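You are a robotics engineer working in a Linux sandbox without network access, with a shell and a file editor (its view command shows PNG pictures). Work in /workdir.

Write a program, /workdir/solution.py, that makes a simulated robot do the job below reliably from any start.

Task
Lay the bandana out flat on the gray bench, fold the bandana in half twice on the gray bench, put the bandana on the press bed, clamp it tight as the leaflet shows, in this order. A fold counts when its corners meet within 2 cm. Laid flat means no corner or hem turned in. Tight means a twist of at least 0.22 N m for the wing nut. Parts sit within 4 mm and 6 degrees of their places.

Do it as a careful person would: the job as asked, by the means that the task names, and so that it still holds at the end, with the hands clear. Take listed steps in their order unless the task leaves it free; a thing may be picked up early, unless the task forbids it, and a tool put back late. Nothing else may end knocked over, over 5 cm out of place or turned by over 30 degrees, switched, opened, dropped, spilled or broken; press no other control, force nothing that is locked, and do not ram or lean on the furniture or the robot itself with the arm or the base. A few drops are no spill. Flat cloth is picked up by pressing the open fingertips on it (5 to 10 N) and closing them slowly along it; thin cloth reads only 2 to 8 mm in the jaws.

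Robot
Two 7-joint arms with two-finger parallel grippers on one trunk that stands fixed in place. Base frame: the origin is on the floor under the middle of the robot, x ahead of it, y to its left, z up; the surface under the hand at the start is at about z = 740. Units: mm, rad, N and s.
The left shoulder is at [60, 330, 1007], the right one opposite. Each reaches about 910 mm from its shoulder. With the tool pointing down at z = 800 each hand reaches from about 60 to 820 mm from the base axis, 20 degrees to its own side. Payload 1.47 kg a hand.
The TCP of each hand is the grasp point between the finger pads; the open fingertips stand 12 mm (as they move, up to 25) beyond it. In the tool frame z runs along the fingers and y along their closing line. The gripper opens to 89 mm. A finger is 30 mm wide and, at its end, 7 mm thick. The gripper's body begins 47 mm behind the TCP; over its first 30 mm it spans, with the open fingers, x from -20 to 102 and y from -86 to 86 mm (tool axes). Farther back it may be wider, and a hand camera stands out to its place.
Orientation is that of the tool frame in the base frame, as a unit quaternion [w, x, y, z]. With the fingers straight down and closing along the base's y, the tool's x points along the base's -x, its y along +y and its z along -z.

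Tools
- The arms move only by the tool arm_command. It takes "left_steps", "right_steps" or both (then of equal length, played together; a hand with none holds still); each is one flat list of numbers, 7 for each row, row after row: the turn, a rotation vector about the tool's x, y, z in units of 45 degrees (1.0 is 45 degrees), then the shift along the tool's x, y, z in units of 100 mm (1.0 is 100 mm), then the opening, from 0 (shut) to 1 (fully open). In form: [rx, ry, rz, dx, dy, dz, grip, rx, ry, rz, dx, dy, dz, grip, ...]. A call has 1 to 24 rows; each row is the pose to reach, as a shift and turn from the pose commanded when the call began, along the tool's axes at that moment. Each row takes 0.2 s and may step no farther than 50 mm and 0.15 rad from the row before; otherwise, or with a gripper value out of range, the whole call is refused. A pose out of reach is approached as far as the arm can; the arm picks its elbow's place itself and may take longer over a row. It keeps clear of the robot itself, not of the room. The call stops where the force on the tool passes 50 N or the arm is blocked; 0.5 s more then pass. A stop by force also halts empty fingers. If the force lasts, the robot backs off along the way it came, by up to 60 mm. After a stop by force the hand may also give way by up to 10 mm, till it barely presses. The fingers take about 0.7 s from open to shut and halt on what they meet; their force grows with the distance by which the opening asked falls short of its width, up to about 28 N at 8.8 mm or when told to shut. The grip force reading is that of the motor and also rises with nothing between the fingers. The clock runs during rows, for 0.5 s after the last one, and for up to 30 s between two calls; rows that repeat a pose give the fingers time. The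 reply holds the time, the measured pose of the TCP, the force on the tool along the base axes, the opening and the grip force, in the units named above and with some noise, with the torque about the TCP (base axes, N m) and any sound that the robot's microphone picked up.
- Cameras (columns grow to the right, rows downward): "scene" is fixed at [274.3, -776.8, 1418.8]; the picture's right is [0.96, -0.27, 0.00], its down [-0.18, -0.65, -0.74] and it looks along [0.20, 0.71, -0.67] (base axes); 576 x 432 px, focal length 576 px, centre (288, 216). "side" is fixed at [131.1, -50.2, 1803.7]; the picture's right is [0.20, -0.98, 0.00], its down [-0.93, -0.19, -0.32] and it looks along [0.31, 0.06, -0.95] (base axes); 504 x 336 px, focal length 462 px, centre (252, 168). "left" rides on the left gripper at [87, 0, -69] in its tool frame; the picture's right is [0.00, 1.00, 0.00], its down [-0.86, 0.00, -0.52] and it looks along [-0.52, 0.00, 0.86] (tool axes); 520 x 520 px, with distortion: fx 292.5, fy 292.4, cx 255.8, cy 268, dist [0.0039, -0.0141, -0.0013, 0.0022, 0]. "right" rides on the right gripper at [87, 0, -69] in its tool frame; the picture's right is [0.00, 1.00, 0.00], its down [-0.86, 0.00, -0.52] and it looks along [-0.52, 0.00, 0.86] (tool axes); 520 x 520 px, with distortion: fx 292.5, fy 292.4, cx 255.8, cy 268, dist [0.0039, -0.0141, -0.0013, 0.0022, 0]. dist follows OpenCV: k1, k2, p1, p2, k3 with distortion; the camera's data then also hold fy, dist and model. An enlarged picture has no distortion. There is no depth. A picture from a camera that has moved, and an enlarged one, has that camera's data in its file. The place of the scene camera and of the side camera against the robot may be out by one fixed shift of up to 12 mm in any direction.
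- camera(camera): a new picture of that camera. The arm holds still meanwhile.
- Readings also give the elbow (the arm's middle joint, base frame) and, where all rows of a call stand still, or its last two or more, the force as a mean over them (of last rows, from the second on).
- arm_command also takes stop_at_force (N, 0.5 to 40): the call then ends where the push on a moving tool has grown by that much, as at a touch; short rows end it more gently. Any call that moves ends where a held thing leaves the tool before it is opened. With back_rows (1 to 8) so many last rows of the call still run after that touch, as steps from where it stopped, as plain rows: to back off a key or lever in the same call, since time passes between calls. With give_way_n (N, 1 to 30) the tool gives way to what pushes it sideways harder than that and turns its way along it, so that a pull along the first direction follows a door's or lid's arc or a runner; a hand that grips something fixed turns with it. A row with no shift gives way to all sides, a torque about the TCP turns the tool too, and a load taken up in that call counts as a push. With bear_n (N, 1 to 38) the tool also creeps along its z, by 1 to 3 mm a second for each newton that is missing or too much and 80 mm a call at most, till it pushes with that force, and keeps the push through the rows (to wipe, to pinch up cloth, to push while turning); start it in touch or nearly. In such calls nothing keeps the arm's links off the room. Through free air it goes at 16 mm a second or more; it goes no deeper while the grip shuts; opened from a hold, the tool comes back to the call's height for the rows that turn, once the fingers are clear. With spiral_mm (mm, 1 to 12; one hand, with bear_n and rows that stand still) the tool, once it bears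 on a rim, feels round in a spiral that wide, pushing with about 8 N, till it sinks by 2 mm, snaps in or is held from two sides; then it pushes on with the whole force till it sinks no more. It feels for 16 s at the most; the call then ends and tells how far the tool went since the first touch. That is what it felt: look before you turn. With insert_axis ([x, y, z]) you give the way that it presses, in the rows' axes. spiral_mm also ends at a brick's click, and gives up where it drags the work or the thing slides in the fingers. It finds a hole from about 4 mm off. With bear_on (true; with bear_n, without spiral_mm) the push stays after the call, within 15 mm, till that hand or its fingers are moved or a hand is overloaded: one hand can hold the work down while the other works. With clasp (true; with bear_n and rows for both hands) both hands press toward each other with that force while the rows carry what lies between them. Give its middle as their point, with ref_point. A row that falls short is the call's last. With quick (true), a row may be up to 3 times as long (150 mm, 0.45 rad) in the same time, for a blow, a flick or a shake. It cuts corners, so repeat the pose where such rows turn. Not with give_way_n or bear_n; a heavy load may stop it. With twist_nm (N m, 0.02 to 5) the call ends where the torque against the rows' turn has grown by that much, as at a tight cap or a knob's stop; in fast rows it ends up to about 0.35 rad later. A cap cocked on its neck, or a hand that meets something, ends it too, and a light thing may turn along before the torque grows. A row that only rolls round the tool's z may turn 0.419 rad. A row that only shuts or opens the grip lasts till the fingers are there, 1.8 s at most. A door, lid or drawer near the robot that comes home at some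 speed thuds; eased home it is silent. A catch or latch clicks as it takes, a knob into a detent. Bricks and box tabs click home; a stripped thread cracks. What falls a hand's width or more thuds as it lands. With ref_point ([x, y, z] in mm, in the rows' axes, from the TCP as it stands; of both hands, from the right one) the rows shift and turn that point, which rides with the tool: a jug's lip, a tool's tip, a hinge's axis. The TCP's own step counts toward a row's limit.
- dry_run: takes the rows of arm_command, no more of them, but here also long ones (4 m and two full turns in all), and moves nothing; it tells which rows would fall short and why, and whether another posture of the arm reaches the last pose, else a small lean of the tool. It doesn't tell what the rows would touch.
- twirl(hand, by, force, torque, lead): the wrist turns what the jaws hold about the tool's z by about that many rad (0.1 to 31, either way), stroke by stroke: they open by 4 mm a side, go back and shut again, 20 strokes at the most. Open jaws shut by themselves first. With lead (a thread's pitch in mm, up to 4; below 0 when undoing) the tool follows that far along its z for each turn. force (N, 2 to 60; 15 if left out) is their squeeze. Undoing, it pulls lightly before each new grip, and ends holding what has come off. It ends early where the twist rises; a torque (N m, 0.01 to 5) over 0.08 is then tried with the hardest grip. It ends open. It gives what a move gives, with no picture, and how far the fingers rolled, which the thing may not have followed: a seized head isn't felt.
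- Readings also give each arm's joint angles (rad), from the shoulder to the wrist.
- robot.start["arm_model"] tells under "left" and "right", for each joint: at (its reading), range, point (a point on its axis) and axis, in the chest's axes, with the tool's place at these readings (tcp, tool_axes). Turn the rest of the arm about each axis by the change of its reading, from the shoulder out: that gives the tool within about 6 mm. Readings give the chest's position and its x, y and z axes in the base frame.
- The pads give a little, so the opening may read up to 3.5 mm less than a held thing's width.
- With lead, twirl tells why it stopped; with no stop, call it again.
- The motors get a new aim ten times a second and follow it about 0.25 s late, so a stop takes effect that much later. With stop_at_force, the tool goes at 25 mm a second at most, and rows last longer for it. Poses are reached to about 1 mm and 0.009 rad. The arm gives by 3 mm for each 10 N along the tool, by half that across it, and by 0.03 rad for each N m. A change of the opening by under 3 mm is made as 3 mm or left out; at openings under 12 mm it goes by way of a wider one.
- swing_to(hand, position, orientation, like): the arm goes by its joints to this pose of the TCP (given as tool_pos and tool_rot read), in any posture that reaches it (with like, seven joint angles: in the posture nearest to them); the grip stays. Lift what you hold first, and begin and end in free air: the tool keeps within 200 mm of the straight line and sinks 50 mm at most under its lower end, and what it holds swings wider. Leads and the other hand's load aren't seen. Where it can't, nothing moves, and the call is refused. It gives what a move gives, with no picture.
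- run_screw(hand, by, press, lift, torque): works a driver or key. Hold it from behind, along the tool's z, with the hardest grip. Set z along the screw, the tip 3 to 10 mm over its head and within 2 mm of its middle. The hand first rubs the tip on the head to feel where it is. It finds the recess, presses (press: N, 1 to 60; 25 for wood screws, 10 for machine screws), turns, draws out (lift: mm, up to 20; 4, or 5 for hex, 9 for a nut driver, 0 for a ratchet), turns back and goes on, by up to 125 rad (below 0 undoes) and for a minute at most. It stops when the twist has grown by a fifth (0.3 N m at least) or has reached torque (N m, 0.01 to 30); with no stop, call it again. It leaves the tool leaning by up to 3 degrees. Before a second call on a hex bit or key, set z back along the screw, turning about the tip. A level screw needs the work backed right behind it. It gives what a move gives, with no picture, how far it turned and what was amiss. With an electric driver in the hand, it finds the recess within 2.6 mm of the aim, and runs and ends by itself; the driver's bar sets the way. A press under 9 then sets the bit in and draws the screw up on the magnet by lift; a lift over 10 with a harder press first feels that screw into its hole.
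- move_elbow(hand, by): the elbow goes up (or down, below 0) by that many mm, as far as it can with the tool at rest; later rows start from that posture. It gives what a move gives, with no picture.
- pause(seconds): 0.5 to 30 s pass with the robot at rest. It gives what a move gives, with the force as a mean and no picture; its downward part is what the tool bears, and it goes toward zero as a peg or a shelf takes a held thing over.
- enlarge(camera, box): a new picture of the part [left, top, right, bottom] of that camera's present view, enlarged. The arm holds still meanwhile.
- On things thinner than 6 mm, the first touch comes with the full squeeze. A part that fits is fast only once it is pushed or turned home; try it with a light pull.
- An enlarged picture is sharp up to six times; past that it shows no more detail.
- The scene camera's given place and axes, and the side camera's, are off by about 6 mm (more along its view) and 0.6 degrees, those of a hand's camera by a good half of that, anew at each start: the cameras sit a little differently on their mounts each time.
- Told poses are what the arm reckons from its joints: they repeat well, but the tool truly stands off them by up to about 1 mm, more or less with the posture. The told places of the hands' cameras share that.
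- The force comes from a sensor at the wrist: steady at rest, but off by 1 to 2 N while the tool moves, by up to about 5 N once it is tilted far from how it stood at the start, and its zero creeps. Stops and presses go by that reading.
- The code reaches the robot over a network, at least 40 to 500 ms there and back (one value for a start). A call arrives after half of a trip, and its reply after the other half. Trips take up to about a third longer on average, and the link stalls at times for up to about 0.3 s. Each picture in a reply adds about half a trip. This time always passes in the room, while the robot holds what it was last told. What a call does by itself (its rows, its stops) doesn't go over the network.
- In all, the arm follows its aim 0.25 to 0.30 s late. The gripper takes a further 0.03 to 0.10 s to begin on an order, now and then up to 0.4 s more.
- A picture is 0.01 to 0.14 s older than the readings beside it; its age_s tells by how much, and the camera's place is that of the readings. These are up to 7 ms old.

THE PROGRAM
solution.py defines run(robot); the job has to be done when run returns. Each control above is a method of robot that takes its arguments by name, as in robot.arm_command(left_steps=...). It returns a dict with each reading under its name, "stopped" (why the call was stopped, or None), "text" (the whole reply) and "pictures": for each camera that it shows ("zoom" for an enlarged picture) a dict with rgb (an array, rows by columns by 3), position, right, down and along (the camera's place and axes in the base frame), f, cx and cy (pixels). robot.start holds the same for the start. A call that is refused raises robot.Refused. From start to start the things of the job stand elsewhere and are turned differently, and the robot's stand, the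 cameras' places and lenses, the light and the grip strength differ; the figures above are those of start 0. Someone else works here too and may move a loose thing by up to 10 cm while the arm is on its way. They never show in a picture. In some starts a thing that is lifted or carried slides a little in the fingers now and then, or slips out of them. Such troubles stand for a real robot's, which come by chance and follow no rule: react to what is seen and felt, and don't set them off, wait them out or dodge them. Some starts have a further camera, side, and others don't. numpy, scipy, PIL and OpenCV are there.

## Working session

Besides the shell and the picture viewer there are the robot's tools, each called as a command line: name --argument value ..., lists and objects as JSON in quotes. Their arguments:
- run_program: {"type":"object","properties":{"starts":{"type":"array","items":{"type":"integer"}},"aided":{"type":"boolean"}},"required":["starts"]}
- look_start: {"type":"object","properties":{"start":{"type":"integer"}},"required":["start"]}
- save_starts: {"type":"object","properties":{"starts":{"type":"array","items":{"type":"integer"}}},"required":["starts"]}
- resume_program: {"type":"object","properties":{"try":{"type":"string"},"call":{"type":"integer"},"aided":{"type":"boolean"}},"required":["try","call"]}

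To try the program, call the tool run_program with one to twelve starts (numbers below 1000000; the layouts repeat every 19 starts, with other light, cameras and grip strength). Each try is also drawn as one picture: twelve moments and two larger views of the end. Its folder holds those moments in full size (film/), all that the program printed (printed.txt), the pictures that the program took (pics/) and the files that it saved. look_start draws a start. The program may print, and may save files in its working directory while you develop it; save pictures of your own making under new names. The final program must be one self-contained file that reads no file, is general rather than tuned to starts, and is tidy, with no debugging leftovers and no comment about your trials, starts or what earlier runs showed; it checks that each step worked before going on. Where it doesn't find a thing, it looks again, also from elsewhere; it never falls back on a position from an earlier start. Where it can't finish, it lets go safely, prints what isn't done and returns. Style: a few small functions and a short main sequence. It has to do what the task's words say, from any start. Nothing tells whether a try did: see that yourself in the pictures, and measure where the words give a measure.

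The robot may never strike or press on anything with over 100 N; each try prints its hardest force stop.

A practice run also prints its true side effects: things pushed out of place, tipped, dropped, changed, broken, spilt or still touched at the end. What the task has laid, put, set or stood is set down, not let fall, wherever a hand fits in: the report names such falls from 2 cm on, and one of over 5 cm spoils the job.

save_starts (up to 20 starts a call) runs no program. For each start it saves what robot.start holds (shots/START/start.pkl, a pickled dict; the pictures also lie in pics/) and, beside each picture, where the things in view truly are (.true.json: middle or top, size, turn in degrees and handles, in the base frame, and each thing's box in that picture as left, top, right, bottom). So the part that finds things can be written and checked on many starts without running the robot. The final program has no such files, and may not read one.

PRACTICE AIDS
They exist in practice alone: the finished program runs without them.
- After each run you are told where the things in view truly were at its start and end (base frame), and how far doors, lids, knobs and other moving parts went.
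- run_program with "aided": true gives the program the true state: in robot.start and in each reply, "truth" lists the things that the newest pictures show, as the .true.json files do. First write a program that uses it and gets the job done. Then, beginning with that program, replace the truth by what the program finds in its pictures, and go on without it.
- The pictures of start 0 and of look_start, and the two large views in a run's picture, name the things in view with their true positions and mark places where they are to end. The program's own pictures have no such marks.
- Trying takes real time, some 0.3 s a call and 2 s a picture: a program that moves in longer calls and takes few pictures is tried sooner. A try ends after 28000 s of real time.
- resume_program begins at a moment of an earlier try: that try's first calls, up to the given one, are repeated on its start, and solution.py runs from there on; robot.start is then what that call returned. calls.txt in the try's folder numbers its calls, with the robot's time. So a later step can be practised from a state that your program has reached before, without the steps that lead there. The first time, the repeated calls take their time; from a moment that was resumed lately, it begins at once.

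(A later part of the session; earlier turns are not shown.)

View /workdir/v/a.png

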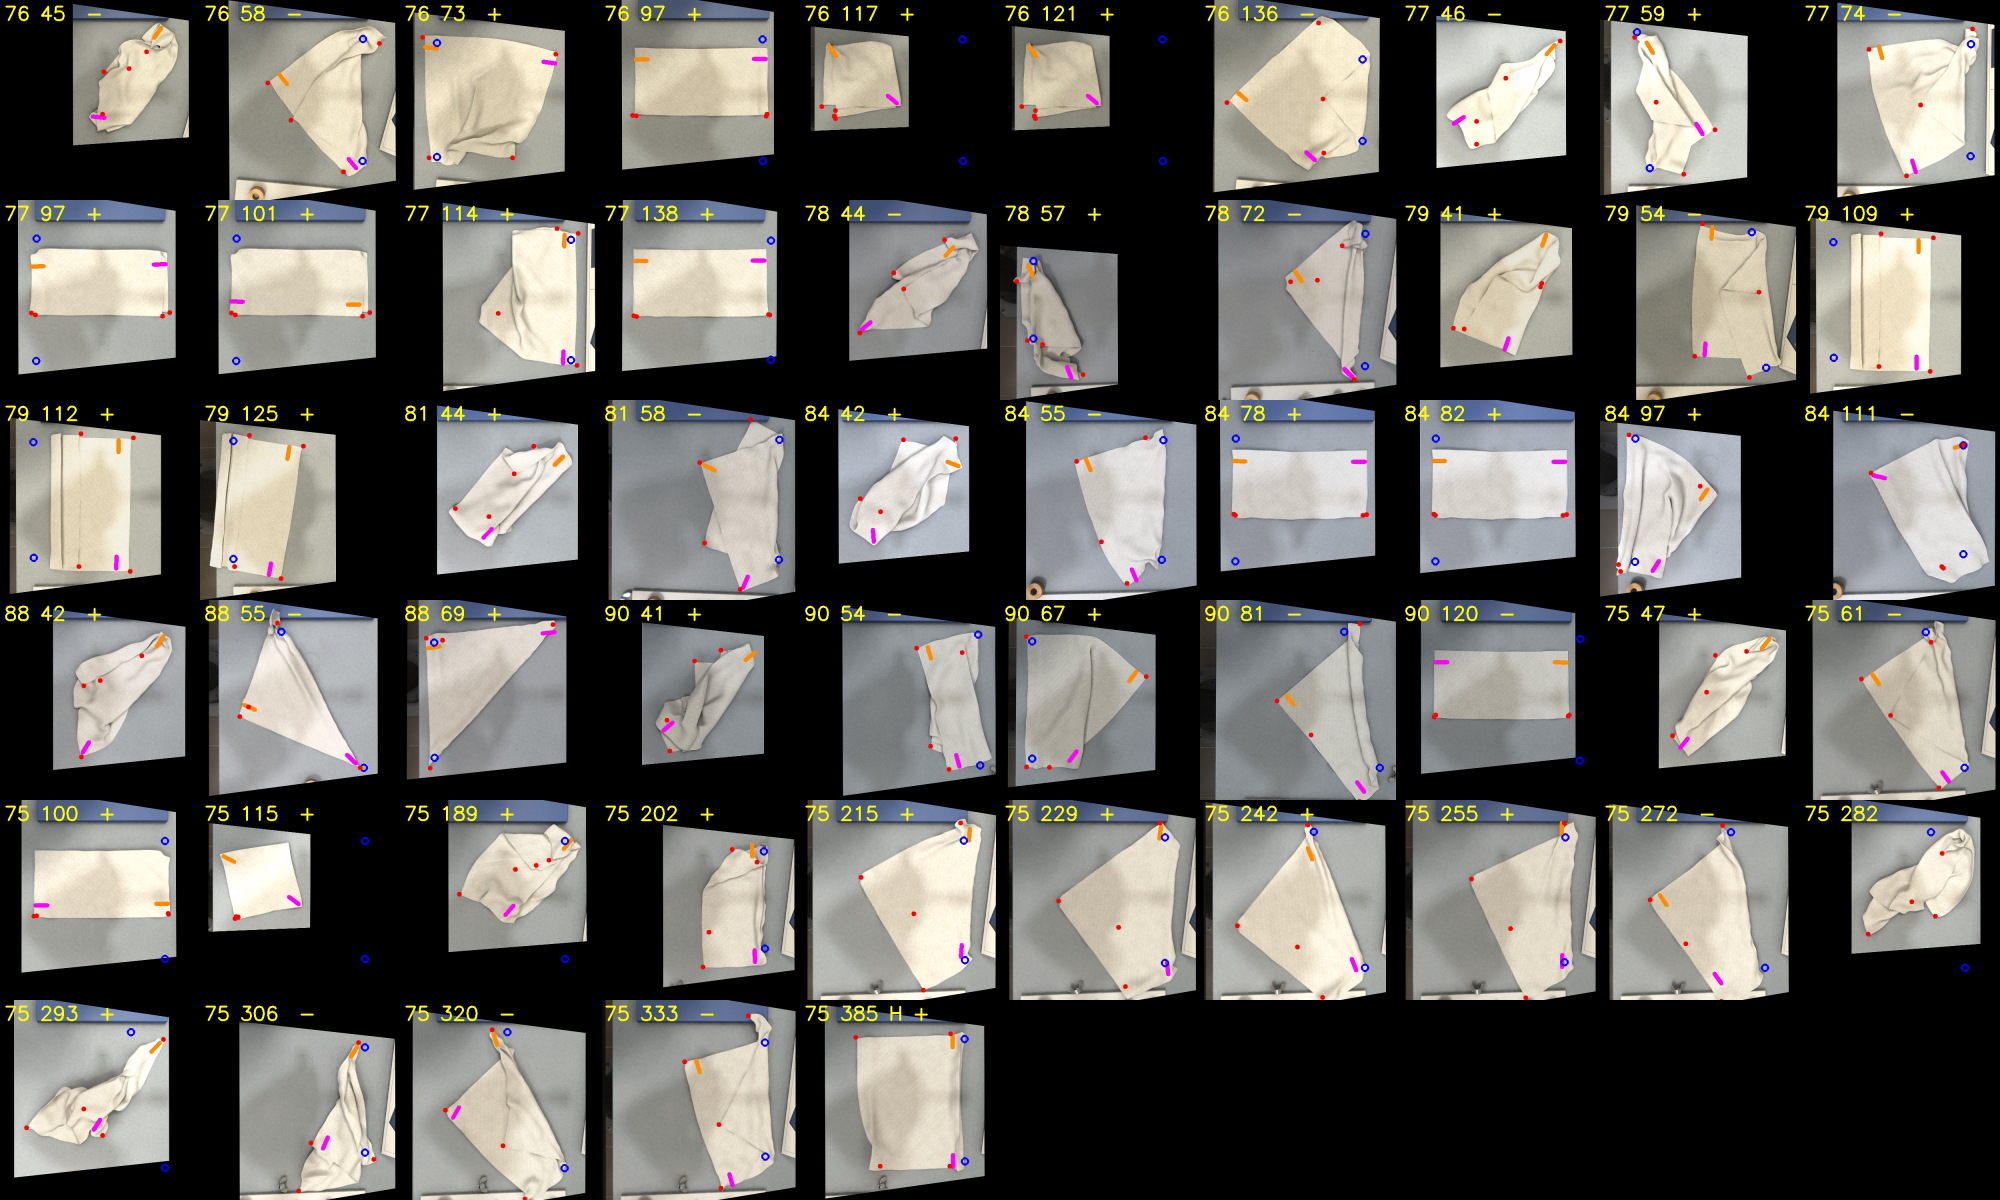

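```bash
cd /workdir && cat e.py && cat mk.sh && wc -l src/*.py && cat src/c_cloth.py
```

```text
CAP = 7200
def job(robot):
    real_run(robot); log('ENDED')
cd /workdir; cat src/*.py ${1:-e.py} > solution.py; python3 -m py_compile solution.py && date
  339 src/a_base.py
  589 src/c_cloth.py
   68 src/d_see.py
  454 src/e_parts.py
   29 src/f_main.py
   79 src/z_debug.py
 1558 total


# ---------------------------------------------------------------- seeing the cloth

def find_press(arms):
    """Looks for the blue bed; returns about where its two studs are."""
    for spot in ((480, -235), (440, -50), (400, -450)):
        arms.go('right', view_pose(spot, 490, -180))
        plan = Plan(arms.picture('right'), spot, 420, BED)
        lit = plan.seen & (plan.light > 0.3 * np.percentile(plan.light[plan.seen], 80))
        blue = morph(lit & (plan.warmth < np.median(plan.warmth[lit]) - 0.25), cv2.MORPH_OPEN, 5)
        for outline in plan.outlines(blue) + plan.outlines(morph(blue, cv2.MORPH_CLOSE, 45)):
            middle, length, width, angle = box_of(outline)
            if abs(length - 320) < 25 and abs(width - 230) < 25:
                return [middle + s * STUDS_APART / 2 * way(nearest(angle, 0)) for s in (-1, 1)]
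    raise Trouble('the press is not to be seen')


def cloth_mask(plan, region, bench):
    """What is warmer and lighter than the bare bench in a region, or glares, which bleaches it."""
    red = cv2.GaussianBlur(plan.rgb[..., 0], (0, 0), 1.2)
    red = red / np.percentile(red[plan.seen], 99.5)
    bare = region & plan.seen & (red < 0.94) & (abs(plan.warmth - bench) < 0.05)
    lighter = np.log(plan.light / np.median(plan.light[bare]))
    warm = (plan.warmth - np.median(plan.warmth[bare]) + 0.17 * np.maximum(lighter, -0.2) > 0.062) & (lighter > -0.6)
    return morph(plan.seen & (warm | (red > 0.965)), cv2.MORPH_OPEN, 3)


def patch_of(plan, mask, region):
    """The outline of the large patch that has most of itself in a region."""
    large = [o for o in plan.outlines(mask) if area(o) > 4000 and (plan.fill(o) & region).any()]
    if not large:
        raise Trouble('the bandana is not to be seen')
    return max(large, key=lambda o: (plan.fill(o) & region).sum())


class Yard:
    """The free part of the bench beside the press, where the cloth is worked."""

    def __init__(self, arms, press):
        self.arms, self.press = arms, press
        self.middle = np.array([np.clip(press[0] - 15, 430, 510), press[1] + 310])
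        self.taken, self.held, self.rounds = None, [press], iter(range(ROUNDS))

    def rest(self, h):
        return pose(self.middle + [-40, 310 * SIDE[h]], 960, 270 * SIDE[h], WIDE)

    def has_room(self, h, p):
        """Whether the hand reaches a pose upright and keeps off the press's studs."""
        studs = (np.array([[x, 0, 0] for x in (-140, 140)]) + np.r_[self.press - p[:2], 0]) @ axes(p)
        return abs(self.arms.chain[h].leaning(p)[4:6]).max() < 7 and not ((abs(studs[:, 0] - 42) < 82) & (abs(studs[:, 1]) < 85)).any()

    def survey(self, plan, others, light):
        """Notes what else is cloth-coloured, and how far the free bench goes toward the robot and away from it."""
        self.taken = morph(morph(others, cv2.MORPH_CLOSE, 15), cv2.MORPH_DILATE, 9)
        strip, x = abs(plan.grid[:, 0, 1] - self.middle[1]) < 170, plan.grid[0, :, 0]
        free = ((plan.light[strip] > 0.5 * light).mean(axis=0) > 0.5) & (self.taken[strip].sum(axis=0) < 10)
        self.edge = max(x[~free & (x < self.middle[0] - 150)], default=x[0])
        self.near = max(self.edge + 10, 240)
        reach = next(far for far in range(700, 500, -5) if self.has_room('left', pose([far - 18, self.middle[1] - 140], BENCH, 180, 44)))
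        self.far = min([*x[~free & (x > self.middle[0] + 150)] - 4, self.near + 440, reach])
        log('free', self.edge, self.near, self.far, self.press)

    def look(self):
        """The cloth as the left camera sees it from above; failing that, from farther left or right."""
        for aside in (0, -120, 120):
            self.arms.travel({'left': view_pose(self.middle + [0, aside], 520, 180), 'right': self.rest('right')})
            self.arms.straighten()
            try:
                return self.outline(Plan(self.arms.picture('left'), self.middle, 320))
            except Trouble as trouble:
                reason = trouble
        raise Missing(reason)

    def outline(self, plan):
        inner = (abs(plan.grid - self.middle) < 185).all(axis=2) & plan.seen
        if self.taken is None:
            self.bench = np.percentile(plan.warmth[inner & (plan.rgb[..., 0] < 240)], 20)
            mask = cloth_mask(plan, inner, self.bench)
            self.survey(plan, mask & ~plan.fill(patch_of(plan, mask, inner)), np.median(plan.light[inner]))
        free = ~self.taken & (plan.grid[..., 0] > self.edge + 5) & (abs(plan.grid - self.middle) < [260, 200]).all(axis=2)
        rough = patch_of(plan, cloth_mask(plan, free, self.bench) & ~self.taken, inner)
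        near = morph(plan.fill(rough), cv2.MORPH_DILATE, 13) & ~self.taken
        plan = Plan(self.arms.close_up('left', np.c_[rough, np.full(len(rough), BENCH)], 14), self.middle, 320)
        return Sheet(patch_of(plan, cloth_mask(plan, free & ~near, self.bench) & near, inner), plan)

    def look_at_bed(self):
        middle = self.press + [-20, 100]
        self.arms.go('right', view_pose(middle, 450, -180))
        plan = Plan(self.arms.picture('right', (40, 0, 480, 440)), middle, 250, BED + 3)
        x, y = np.moveaxis(plan.grid - self.press, 2, 0)
        bench = plan.seen & (abs(x) < 170) & (y > 150)
        return Sheet(patch_of(plan, cloth_mask(plan, bench, np.percentile(plan.warmth[bench], 20)) & (x > -212) & (x < 175), y < 340), plan)

    def is_held(self, places):
        """Whether these are the places where the hands last let go."""
        return all(min(norm(place - xy) for xy in self.held) < 70 for place in places)

    def floor(self, xy):
        return BED if xy[1] < self.press[1] + 120 else BENCH


def even(outline):
    """An outline smoothed, anticlockwise, with a point every millimetre."""
    if cv2.contourArea(np.float32(outline), True) < 0:
        outline = outline[::-1]
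    ring = np.mean([np.roll(outline, k, axis=0) for k in range(-2, 3)], axis=0)
    ring = np.vstack([ring, ring[:1]])
    run = np.r_[0, np.cumsum(np.linalg.norm(np.diff(ring, axis=0), axis=1))]
    return np.stack([np.interp(np.arange(0, run[-1]), run, ring[:, k]) for k in (0, 1)], axis=1)


class Corner:
    """A pointed place of an outline, rated by how much it looks like one of the cloth's own corners."""

    def __init__(self, outline, i):
        arms = [outline[(i + s * np.arange(len(outline) // 2)) % len(outline)] for s in (1, -1)]
        self.edges = [unit(a[18:26].mean(0) - a[4:10].mean(0)) for a in arms]
        bases = [a[4:26].mean(0) for a in arms]
        self.angle = np.degrees(np.arccos(np.clip(self.edges[0] @ self.edges[1], -1, 1)))
        self.inward = unit(self.edges[0] + self.edges[1])
        self.xy, self.index = outline[i], i
        try:
            tip = bases[0] + self.edges[0] * np.linalg.solve(np.c_[self.edges[0], -self.edges[1]], bases[1] - bases[0])[0]
        except np.linalg.LinAlgError:
            tip = self.xy - 50 * self.inward
        self.blunt = norm(tip - self.xy) * np.sin(np.radians(self.angle / 2))
        self.straight = [straight_length(a) for a in arms]
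        square = fade(abs(self.angle - 90), 7, 25) * fade(self.blunt, 2, 6) * (1 - 0.7 * fade(min(self.straight), 25, 80))
        self.score = max(square, 0.5 * fade(self.angle, 65, 100))


def fade(value, full, none):
    return float(np.clip((none - value) / (none - full), 0, 1))


def straight_length(points):
    for n in range(15, len(points), 5):
        part = points[4:n] - points[4]
        along = unit(part[-1])
        if abs(part @ [along[1], -along[0]]).max() > 1.5 + 0.025 * n:
            return n - 5
    return len(points)


class Sheet:
    """An outline taken as a rectangle: where its straight edges would meet, and how far it stays behind them."""

    def __init__(self, outline, plan):
        self.outline = outline = even(outline)
        self.plan = plan
        self.middle, self.length, self.width, self.angle = box_of(outline)
        self.share = area(outline) / CLOTH ** 2
        along, across = way(self.angle) * self.length / 2, way(self.angle + 90) * self.width / 2
        box = self.middle + np.array([along + across, across - along, -along - across, along - across])
        self.corners = np.array([self.meeting(box[k], box[k - 1], box[k - 3]) for k in range(4)])
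        self.tips = np.array([outline[np.linalg.norm(outline - c, axis=1).argmin()] for c in self.corners])
        self.short, self.flaws = np.linalg.norm(self.tips - self.corners, axis=1), square_misfit(self.tips)
        edges = list(zip(self.corners, np.roll(self.corners, -1, axis=0)))
        self.sides = np.array([norm(b - a) for a, b in edges])
        self.wave = max(np.linalg.norm(outline - a - (b - a) * k, axis=1).min() for a, b in edges for k in np.linspace(0.15, 0.85, 15))
        log('SHEET box %.0f %.0f area %.3f' % (self.length, self.width, self.share), 'short', self.short.round(), 'sides', self.sides.round(), 'flaws', self.flaws.round(), 'wave %.0f' % self.wave)

    def meeting(self, tip, *others):
        frame = np.array([unit(other - tip) for other in others])
        local, lines = (self.outline - tip) @ frame.T, []
        for k in (0, 1):
            edge = local[(local[:, k] > 42) & (local[:, k] < 120) & (local[:, 1 - k] < 40)]
            lines.append(np.polyfit(edge[:, k], edge[:, 1 - k], 1) if len(edge) > 40 else np.zeros(2))
        return tip + np.linalg.lstsq([[-lines[0][0], 1], [1, -lines[1][0]]], [lines[0][1], lines[1][1]], rcond=None)[0] @ frame

    def is_flat(self):
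        return self.sides.min() > CLOTH - 12 and self.short.max() < 8 and self.flaws.max() < 13 and self.wave < 13

    def is_oblong(self):
        return self.share > 0.64 and self.short.max() < 35 and self.wave < 25

    def is_quarter(self, size, over, under, blunt):
        return self.length < size / 2 + over and self.width > size / 2 - under and self.short.max() < blunt

    def is_curled_up(self, k):
        """Whether a corner is turned in on top of the cloth, where it casts shade; one that is turned under casts none."""
        near = np.linalg.norm(self.plan.grid - self.tips[k], axis=2) < self.short[k] + 14
        light = self.plan.light[near & morph(self.plan.fill(self.outline), cv2.MORPH_ERODE, 9)]
        return 7 < self.short[k] < 30 and len(light) > 20 and np.percentile(light, 2) < 0.86 * np.percentile(light, 90)

    def flaw_at(self, xy):
        return self.flaws[np.linalg.norm(self.tips - xy, axis=1).argmin()] if self.share > 0.85 else 0.0

    def loose(self, held):
        """The two corners farthest from where the hands last held the cloth."""
        return sorted(range(4), key=lambda k: -min(norm(self.tips[k] - xy) for xy in held))[:2]

    def frame(self, direction):
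        """The middles of the two edges that run this way, the left one first."""
        along = way(nearest(self.angle, direction, 90))
        across = np.array([-along[1], along[0]])
        x, y = ((self.outline - self.middle) @ np.c_[along, across]).T
        ends, sides = x[abs(y) < 0.33 * np.ptp(y)], y[abs(x) < 35]
        middle = self.middle + along * (np.median(ends[ends > 0]) + np.median(ends[ends < 0])) / 2
        return middle + across * np.median(sides[sides > 0]), middle + across * np.median(sides[sides < 0])


def square_misfit(tips):
    """How far each of four points is from the corner of a full square that is fitted to the best three."""
    seen, model, fits = tips @ [1, 1j], (CLOTH + 3) / np.sqrt(2) * 1j ** np.arange(4), []
    for keep in ~np.eye(4, dtype=bool):
        a, b = model - model[keep].mean(), seen - seen[keep].mean()
        misfit = abs(a * np.exp(1j * np.angle(np.vdot(a[keep], b[keep]))) - b)
        fits.append((misfit[keep].sum(), misfit))
    return min(fits, key=lambda fit: fit[0])[1]


def corners_of(outline):
    ahead, back = np.roll(outline, -12, axis=0) - outline, outline - np.roll(outline, 12, axis=0)
    bend = np.degrees(np.arctan2(back[:, 0] * ahead[:, 1] - back[:, 1] * ahead[:, 0], (back * ahead).sum(1)))
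    peak = np.max([np.roll(bend, k) for k in range(-12, 13)], axis=0)
    return sorted((Corner(outline, i) for i in np.flatnonzero((bend == peak) & (bend > 42))), key=lambda c: -c.score)


# ---------------------------------------------------------------- handling the cloth

def yaws_along(arms, h, xy, direction):
    """The yaws along a direction that the wrist can take at a place."""
    low, high = arms.yaw_range(h, xy)
    return [y for y in nearest(direction, (low + high) / 2) + np.array([-180, 0, 180]) if low < y < high]


def pinch(arms, goals, centre, floor=BENCH):
    """Presses open fingertips on the cloth and shuts them along it; tells whether all these hands hold it."""
    arms.travel({h: but(p, z=floor + 110) for h, p in goals.items()}, {h: but(p, z=floor + 18) for h, p in goals.items()})
    for attempt in range(4):
        arms.travel({h: but(p, z=floor + 1) for h, p in goals.items()}, stop_at_force=8)
        arms.play([{h: but(arms.at[h], grip=p[6] * k) for h, p in goals.items()} for k in np.linspace(1, 0, 7)], bear_n=6 + attempt)
        log('PINCH', attempt, [(round(p[6]), arms.width[h], arms.at[h][4:6].round().tolist()) for h, p in goals.items()])
        goals = {h: but(p, xy=p[:2] + 6 * unit(centre - p[:2]), grip=min(p[6] + 8, 60)) for h, p in goals.items() if h not in holding(arms, goals)}
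        if not goals:
            return True
        arms.travel({h: but(arms.at[h], dz=15) for h in goals}, *3 * [{h: but(p, z=arms.at[h][2] + 15) for h, p in goals.items()}])
    return False


def holding(arms, hands):
    return [h for h in hands if arms.width[h] > 0.9]


def let_go(arms, hands, grip=30.0):
    opened = {h: but(arms.at[h], grip=grip) for h in hands}
    arms.travel(opened, opened, opened, {h: but(p, z=max(p[2], BENCH + 130)) for h, p in opened.items()})


def shake(arms, poses):
    arms.travel(*({h: but(p, xy=p[:2] + [dx, 0], dz=dz) for h, p in poses.items()} for dx, dz in ((45, 15), (-45, 0), (45, 15), (-45, 0), (0, 0))),
                step=130, turn=15, quick=True)


def trail(yard, h):
    """Hangs the cloth from the hand that holds it and lays it out lengthwise."""
    arms, mirror, yaw = yard.arms, np.array([1, SIDE[h]]), 135 * SIDE[h]
    start, end = yard.middle + mirror * [-140, 140], yard.middle + mirror * [135, -125]
    top = pose(start + mirror * [25, -25], BENCH + 440, yaw, 0)
    arms.go(h, but(arms.at[h], dz=60 if yard.floor(arms.at[h]) == BENCH else 330), top, step=45)
    shake(arms, {h: top})
    arms.go(h, top, but(top, xy=start, dz=-10), pose(start + mirror * [45, -45], BENCH + 365, yaw, 0), pose(end, BENCH + 8, yaw, 0), step=35)
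    let_go(arms, [h])


def drag_out(yard, sheet):
    """Draws a heap out by a point that sticks out of it."""
< truncated lines 282-349 >
...(h) for h in HANDS if h not in held})
        return held and trail(yard, held[0])
    lay_down(yard, span, yaws, ahead[0])


def lay_down(yard, span, yaws, sign):
    """Draws the hanging cloth out over the bench, away from the robot or toward it, and smooths the pinches out."""
    arms, skew = yard.arms, np.degrees(np.arccos(min(1, 340 / span)))
    first = max(yard.edge - 50, 205) if sign > 0 else yard.far
    length = abs((yard.far if sign > 0 else yard.near) - first) - 32 - span / 2 * np.sin(np.radians(skew))

    def at(x, z, grip=0.0, lean=0.0):
        poses = side_by_side(np.array([first + sign * x, yard.middle[1]]), span, 90 - skew * np.clip(x / length * 1.3 - 0.3, 0, 1), BENCH + z, yaws)
        return {h: but(p, grip=grip, roll=lean * sign * way(p[3] + 90)[0]) for h, p in poses.items()}
    high = min(330, length + 20)
    arms.travel(at(0, high), at(0, high - 15), at(0, high - 30), at(20, high - 70), at(high - 110, 65), at(length - 27, 22, 0, 28), at(length - 45, 4, 0, 28), at(length - 45, 3), step=28)
    z = np.mean([arms.at[h][2] for h in HANDS]) - BENCH
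    arms.play([at(length - 45 + 45 * k, z, 50 * k) for k in np.linspace(0, 1, 7)], bear_n=3)
    arms.travel({h: but(arms.at[h], dz=130) for h in HANDS})
    yard.held = [arms.at[h][:2] for h in HANDS]
    log('LAID', False, sign, round(span))


def stroke(yard, h, place, inward, yaw, openings, slope, force):
    """Rests the inner fingertip on the cloth and moves the outer one, which a slope over 0 puts lower, to it or away from it."""
    def at(opening, z):
        z -= rise(opening) + opening / 2 * np.sin(np.radians(slope))
        return pose(place - inward * max(opening, 8) / 2, z, yaw, opening, 0, slope * np.sign(inward @ way(yaw + 90)))
    arms, floor = yard.arms, yard.floor(place)
    if arms.at[h][2] > BED + 40:
        arms.go(h, at(openings[0], floor + 110), at(openings[0], floor + 22))
    arms.go(h, at(openings[0], floor - 6), step=2.5, stop_at_force=3)
    z = arms.at[h][2] - at(openings[0], 0)[2]
    arms.play([{h: at(opening, z)} for opening in (openings[0], *openings, openings[-1])], bear_n=force)
    log('STROKE', h, 'touch %.1f' % z, arms.at[h], arms.width[h], arms.force[h])


def plough(yard, sheet, k):
    """Turns out a corner that is curled onto the cloth: one finger holds the cloth behind the flap, the other sweeps it over; tells whether there was room."""
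    arms, depth = yard.arms, np.clip(2 * sheet.short[k] + 22, 55, 75)
    inward = unit(sum(unit(sheet.corners[k - s] - sheet.corners[k]) for s in (1, 3)))
    place = sheet.corners[k] + depth * inward
    for h in sorted(HANDS, key=lambda h: -SIDE[h] * (place[1] - yard.middle[1])):
        for yaw in sorted(yaws_along(arms, h, place, heading(inward) + 90), key=lambda y: abs(y - 180 * SIDE[h])):
            if yard.has_room(h, pose(place - 20 * inward, BENCH, yaw, 0)):
                other = HANDS[h == 'left']
                arms.travel({other: yard.rest(other)})
                stroke(yard, h, place, inward, yaw, np.linspace(0, depth + 9, 12), -0.5, 4)
                arms.go(h, but(arms.at[h], dz=130))
                return True
    return False


def pairs_of(sheet, held):
    """Pairs of corners to lift the cloth by, each with how much the edge between them looks like a hem; the best first."""
    outline, corners, found = sheet.outline, corners_of(sheet.outline), []
    for a, b in ((a, b) for a in corners for b in corners if norm(a.xy - b.xy) > 215):
        length, along = norm(b.xy - a.xy), unit(b.xy - a.xy)
        edge = outline[np.arange(a.index, a.index + (b.index - a.index) % len(outline)) % len(outline)]
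        bulge = np.percentile(abs((edge - a.xy) @ [along[1], -along[0]]), 85)
        hem = fade(bulge, 3, 40) * fade(length, CLOTH + 12, CLOTH + 60) * (1 - 0.6 * fade(length, CLOTH - 80, CLOTH - 15))
        score = hem * (0.6 + a.score + b.score) + 0.2 * fade(abs(length - CLOTH), 30, 150) * (0.5 + a.score + b.score) + 0.1 * abs(along[1])
        score *= 0.25 + fade(max(sheet.flaw_at(c.xy) for c in (a, b)), 8, 24)
        apart = [min(norm(c.xy - xy) for xy in held) for c in (a, b)]
        found.append((score * (0.4 if max(apart) < 55 else 1.5 if min(apart) > 200 and sheet.share > 0.8 else 1), hem, a, b))
    return [pair[1:] for pair in sorted(found, key=lambda f: -f[0])]


def corner_grips(yard, sheet):
    """Poses for pinching the best pair of corners that is in reach; along a clear hem a hand may stay short of its corner."""
    for hem, a, b in pairs_of(sheet, yard.held):
        along = unit(b.xy - a.xy)
        for backs in [(0, 0), (45, 0), (0, 45), (80, 0), (0, 80)][:5 if hem > 0.4 else 1]:
            places, ridges = [], []
            for c, s, back in zip((a, b), (1, -1), backs):
                beside = back or hem > 0.2 and c.angle > 70
                places.append(c.xy + ((17 + back) * s * along + 28 * way(heading(along) + 90) if beside else 24 * c.inward))
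                ridges.append(heading(along if beside or c.angle > 100 else c.inward))
            grips = grips_for(yard, places, ridges, sheet.outline.mean(0))
            if grips:
                return grips


def hem_grips(yard, sheet, repeats):
    """Poses for lifting a nearly flat cloth by a hem. Drawn away from the robot, its loose corners scrape over the bench's edge,
    which turns them out; so a flawed corner is best left loose, or else held in the left hand, where the next hem leaves it loose."""
    flaws = np.clip(np.maximum(sheet.short / 4, sheet.flaws / 6.5) - 1.2, 0, 1) * [1.3 if k in sheet.loose(yard.held) else 0.7 for k in range(4)]
    options = []
    for a, b in ((k - 1, k) for k in range(4)):
        along = unit(sheet.corners[b] - sheet.corners[a])
        places = [sheet.corners[k] + s * (15 + sheet.short[k] / 2) * along + 28 * way(heading(along) + 90) for k, s in ((a, 1), (b, -1))]
        grips = grips_for(yard, places, 2 * [heading(along)], sheet.middle)
        if grips:
            left, right = (a, b) if norm(grips['left'][:2] - places[0]) < 1 else (b, a)
            cost = flaws[left] + 2 * flaws[right] if leads_away([grips[h][:2] for h in HANDS], sheet.middle) else 1.6 + 0.7 * flaws.sum() + 0.3 * abs(along[1])
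            options.append((cost + 0.65 * (repeats + 1) * yard.is_held(places), grips))
    log('HEMS', flaws, [(round(c, 1), [np.int32(p[:2]).tolist() for p in g.values()]) for c, g in options])
    return min(options, key=lambda o: o[0])[1] if options else corner_grips(yard, sheet)


def lay_flat(yard):
    """Spreads the cloth by ever better corners till its outline is a full square; where that gains nothing, it starts anew."""
    shares, repeats, ploughed = [], 0, False
    for count, _ in enumerate(yard.rounds):
        sheet = yard.look()
        corner_log('look', yard.arms.robot); log('FLAT', sheet.is_flat())
        if sheet.is_flat():
            return sheet
        curled = [k for k in range(4) if sheet.share > 0.93 and sheet.flaws[k] > 8 and sheet.is_curled_up(k)]
        if curled and not ploughed and any([plough(yard, sheet, k) for k in curled]):
            yard.how = 'P'; show_cloth(yard, sheet)
            ploughed = True
            continue
        shares.append(sheet.share)
        stuck = len(shares) > 3 and max(shares[-3:]) < min(max(shares[:-3]) + 0.02, 0.75) or len(shares) > 14
        heap = stuck or sheet.share < (0.24 if count else 0.3)
        grips = None if heap else hem_grips(yard, sheet, repeats) if sheet.is_oblong() else corner_grips(yard, sheet)
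        yard.how = 'H' * bool(sheet.is_oblong()); show_cloth(yard, sheet, corners_of(sheet.outline), grips)
        ploughed = False
        if grips:
            repeats = (repeats + 1) * yard.is_held([p[:2] for p in grips.values()])
            spread(yard, grips, sheet.outline.mean(0))
        else:
            shares = []
            drag_out(yard, sheet)
    raise Missing('the bandana does not lie flat')


def lay_folded(yard, span, direction, yaws, start, ahead, path):
    """Draws the doubled cloth, which hangs from both hands, out over the bench and lets go; the path holds way, height and lean."""
    def at(x, z, lean, grip=0.0):
        poses = side_by_side(start + x * ahead, span, direction, BENCH + z, yaws)
        return {h: but(p, grip=grip, roll=lean * np.sign(way(p[3] - 90) @ ahead)) for h, p in poses.items()}
    arms, (x, z, lean) = yard.arms, path[-1]
    arms.travel(at(120, path[0][1] + 10, 15), at(*path[0]), step=25)
    log('held', arms.width)
    if len(holding(arms, HANDS)) < 2:
        raise Trouble('the bandana slipped out of a hand')
    arms.travel(*(at(*point) for point in path[1:]), at(*path[-1]), step=26)
    arms.travel(*3 * [at(x, z, lean, 24)], at(x + 25, 65, lean - 5, 24), at(x + 25, 130, 0, 24), step=28)
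    yard.held = [p[:2] for p in at(x, z, 0).values()]
    return yard.look()


def fold_once(yard, flat):
    """Lifts the cloth by its middle line, so that the halves hang together, and lays it down with the fold toward the press."""
    arms, (near, far) = yard.arms, flat.frame(90)
    along = unit(far - near)
    grips = grips_for(yard, [near + 21 * along, far - 21 * along], 2 * [heading(along)], flat.middle, 48)
    show_cloth(yard, flat, (), grips)
    if not grips or not pinch(arms, grips, flat.middle) or max(arms.width.values()) > 5:
        raise Trouble('the bandana cannot be lifted for the first fold')
    line = grips['left'][:2] - grips['right'][:2]
    direction = nearest(heading(line), 90, 360)
    square = 180 * round(direction / 180)
    arms.travel({h: but(arms.at[h], z=BENCH + 190, grip=0) for h in HANDS}, step=25)
    sheet = lay_folded(yard, norm(line), square, {h: grips[h][3] + square - direction for h in HANDS}, yard.middle + [0, 165], way(-90),
                       [(0, 177, 25), (10, 162, 25), (100, 135, 25), (205, 50, 20), (248, 18, 15), (275, 9, 15)])
    corner_log('fold1', arms.robot); show_cloth(yard, sheet)
    size = flat.sides.mean()
    if not (-4 < sheet.length - size < 15 and -1 < sheet.width - size / 2 < 12):
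        raise Trouble('the first fold is not true')
    return sheet


def fold_again(yard, sheet, size):
    """The right hand lifts the middle of the fold, which raises a ridge of both layers between the left fingers; then as before."""
    arms, (hem, spine) = yard.arms, np.array(sheet.frame(0)) - [2, 0]
    out, tilt = unit(hem - spine), 20

    def guide(opening, inset):
        return pose(hem - out * inset, BENCH + 5 + tilt / 4 - rise(opening), nearest(heading(out), 270), opening, tilt)
    arms.travel({'left': but(guide(64, -60), dz=150)})
    if not pinch(arms, {'right': pose(spine + 16 * out, BENCH, nearest(heading(out), -270), 52)}, hem):
        raise Trouble('the bandana cannot be lifted for the second fold')
    arms.go('left', but(guide(64, 12), dz=60), guide(64, 12), step=20)
    low = but(arms.at['right'], grip=0)
    arms.play([{'left': guide(64 - 24 * k, 12 + 12 * k), 'right': but(low, dz=90 * k)} for k in np.linspace(0, 1, 12)])
    for inset, lift in ((24, 90), (36, 90), (48, 105)):
        if inset > 24:
            arms.play([{'left': guide(opening, inset - back), 'right': but(low, dz=lift)} for opening, back in (*4 * [(60, 12)], (60, 6), (60, 0), (50, 0))])
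        arms.play([{'left': guide(opening, inset)} for opening in (*np.linspace(40, 0, 6), 0)])
        log('RESULT', arms.width, arms.force['left'])
        if 2.3 < arms.width['left'] < 7:
            break
    else:
        raise Trouble('the hems cannot be gripped for the second fold')
    yaws, middle, span = {h: 270 * SIDE[h] for h in HANDS}, (hem + spine) / 2, norm(hem - spine) - 28 - inset / 2
    arms.travel(side_by_side(middle, span, 90, BENCH + 110, yaws), side_by_side(middle, span, 90, BENCH + 160, yaws), step=25)
    arms.travel(side_by_side(middle, span + 40, 90, BENCH + 160, yaws), stop_at_force=1.5, step=3)
    log('SPAN', span, norm(arms.at['left'][:2] - arms.at['right'][:2]), arms.width)
    span = norm(arms.at['left'][:2] - arms.at['right'][:2]) - 3
    gap = min(yard.edge - 175, 55)
    sheet = lay_folded(yard, span, 90, yaws, np.array([yard.edge, yard.press[1] + 255]), way(0),
                       [(-gap, 168, 30), (-gap, 120, 30), (5 - gap, 62, 30), (-8, 30, 30), (40, 20, 35), (150, 14, 35), (175, 10, 35)])
    corner_log('fold2', arms.robot); show_cloth(yard, sheet)
    if not sheet.is_quarter(size, 13, 1, 14):
        raise Trouble('the second fold is not true')
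    return sheet


def tow(yard, sheet):
    """Takes the closed corner, where all four layers join, and tows the cloth to the middle of the bed, its nose high over the bed's edge."""
    arms, inward = yard.arms, way(nearest(sheet.angle + 45, 120, 90))
    nose = sheet.middle + inward * ((sheet.outline - sheet.middle) @ inward).min()
    bearing, end = heading(inward), yard.press + [15, -77]
    stroke(yard, 'right', nose + 34 * inward, inward, bearing - 270, np.linspace(42, 0, 12), 8, 5)
    arms.go('right', but(arms.at['right'], dz=14, roll=0, grip=0), step=5)
    log('BITE', arms.width['right'])
    if holding(arms, ['right']):
        start = arms.at['right'][:2]
        back, high = heading(start - end + 20 * inward), min(90, norm(end - start) / 3)
        arms.go('right', *(pose(start + (end - start) * k, BED + 14 + high * np.interp(k, [0, 0.25, 0.62, 1], [0, 1, 1, 0]),
                                back + (bearing - back) * np.exp(-3 * k) - 270, 0) for k in np.linspace(0.05, 1, 20)), step=24)
        stroke(yard, 'right', end, way(back), arms.at['right'][3], np.linspace(arms.width['right'], 46, 9), 4, 3)
    arms.go('right', but(arms.at['right'], z=BED + 110))


def put_on_bed(yard, sheet, size):
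    yard.arms.travel({'left': yard.rest('left')})
    for _ in range(5):
        tow(yard, sheet)
        sheet = yard.look_at_bed()
        corner_log('bed', yard.arms.robot); show_cloth(yard, sheet); log('OFFSET', sheet.middle - yard.press, sheet.angle)
        aside, short = sheet.middle - yard.press
        if not sheet.is_quarter(size, 15, 9, 24):
            break
        if abs(aside) < 35 and short < 22:
            return
    gather(yard, 'right', sheet)
    raise Trouble('the bandana did not come onto the bed in shape')


def let_down(yard):
    """Lowers what the hands hold of the cloth onto the bench, and opens them."""
    arms = yard.arms
    high = [h for h in holding(arms, HANDS) if arms.at[h][6] == 0 and arms.at[h][2] > BENCH + 40]
    if high:
        shift = [max(0, yard.edge + 250 - max(p[0] for p in arms.at.values())), 0]
        moved = {h: but(p, xy=p[:2] + shift, roll=0) for h, p in arms.at.items()}
        arms.travel(moved)
        arms.travel({h: but(moved[h], z=BENCH + 15) for h in high}, stop_at_force=8)
    let_go(arms, HANDS)


def fold_bandana(yard):
    try:
        flat = lay_flat(yard)
        size = flat.sides.mean()
        put_on_bed(yard, fold_again(yard, fold_once(yard, flat), size), size)
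    except Trouble:
        let_down(yard)
        raise
```

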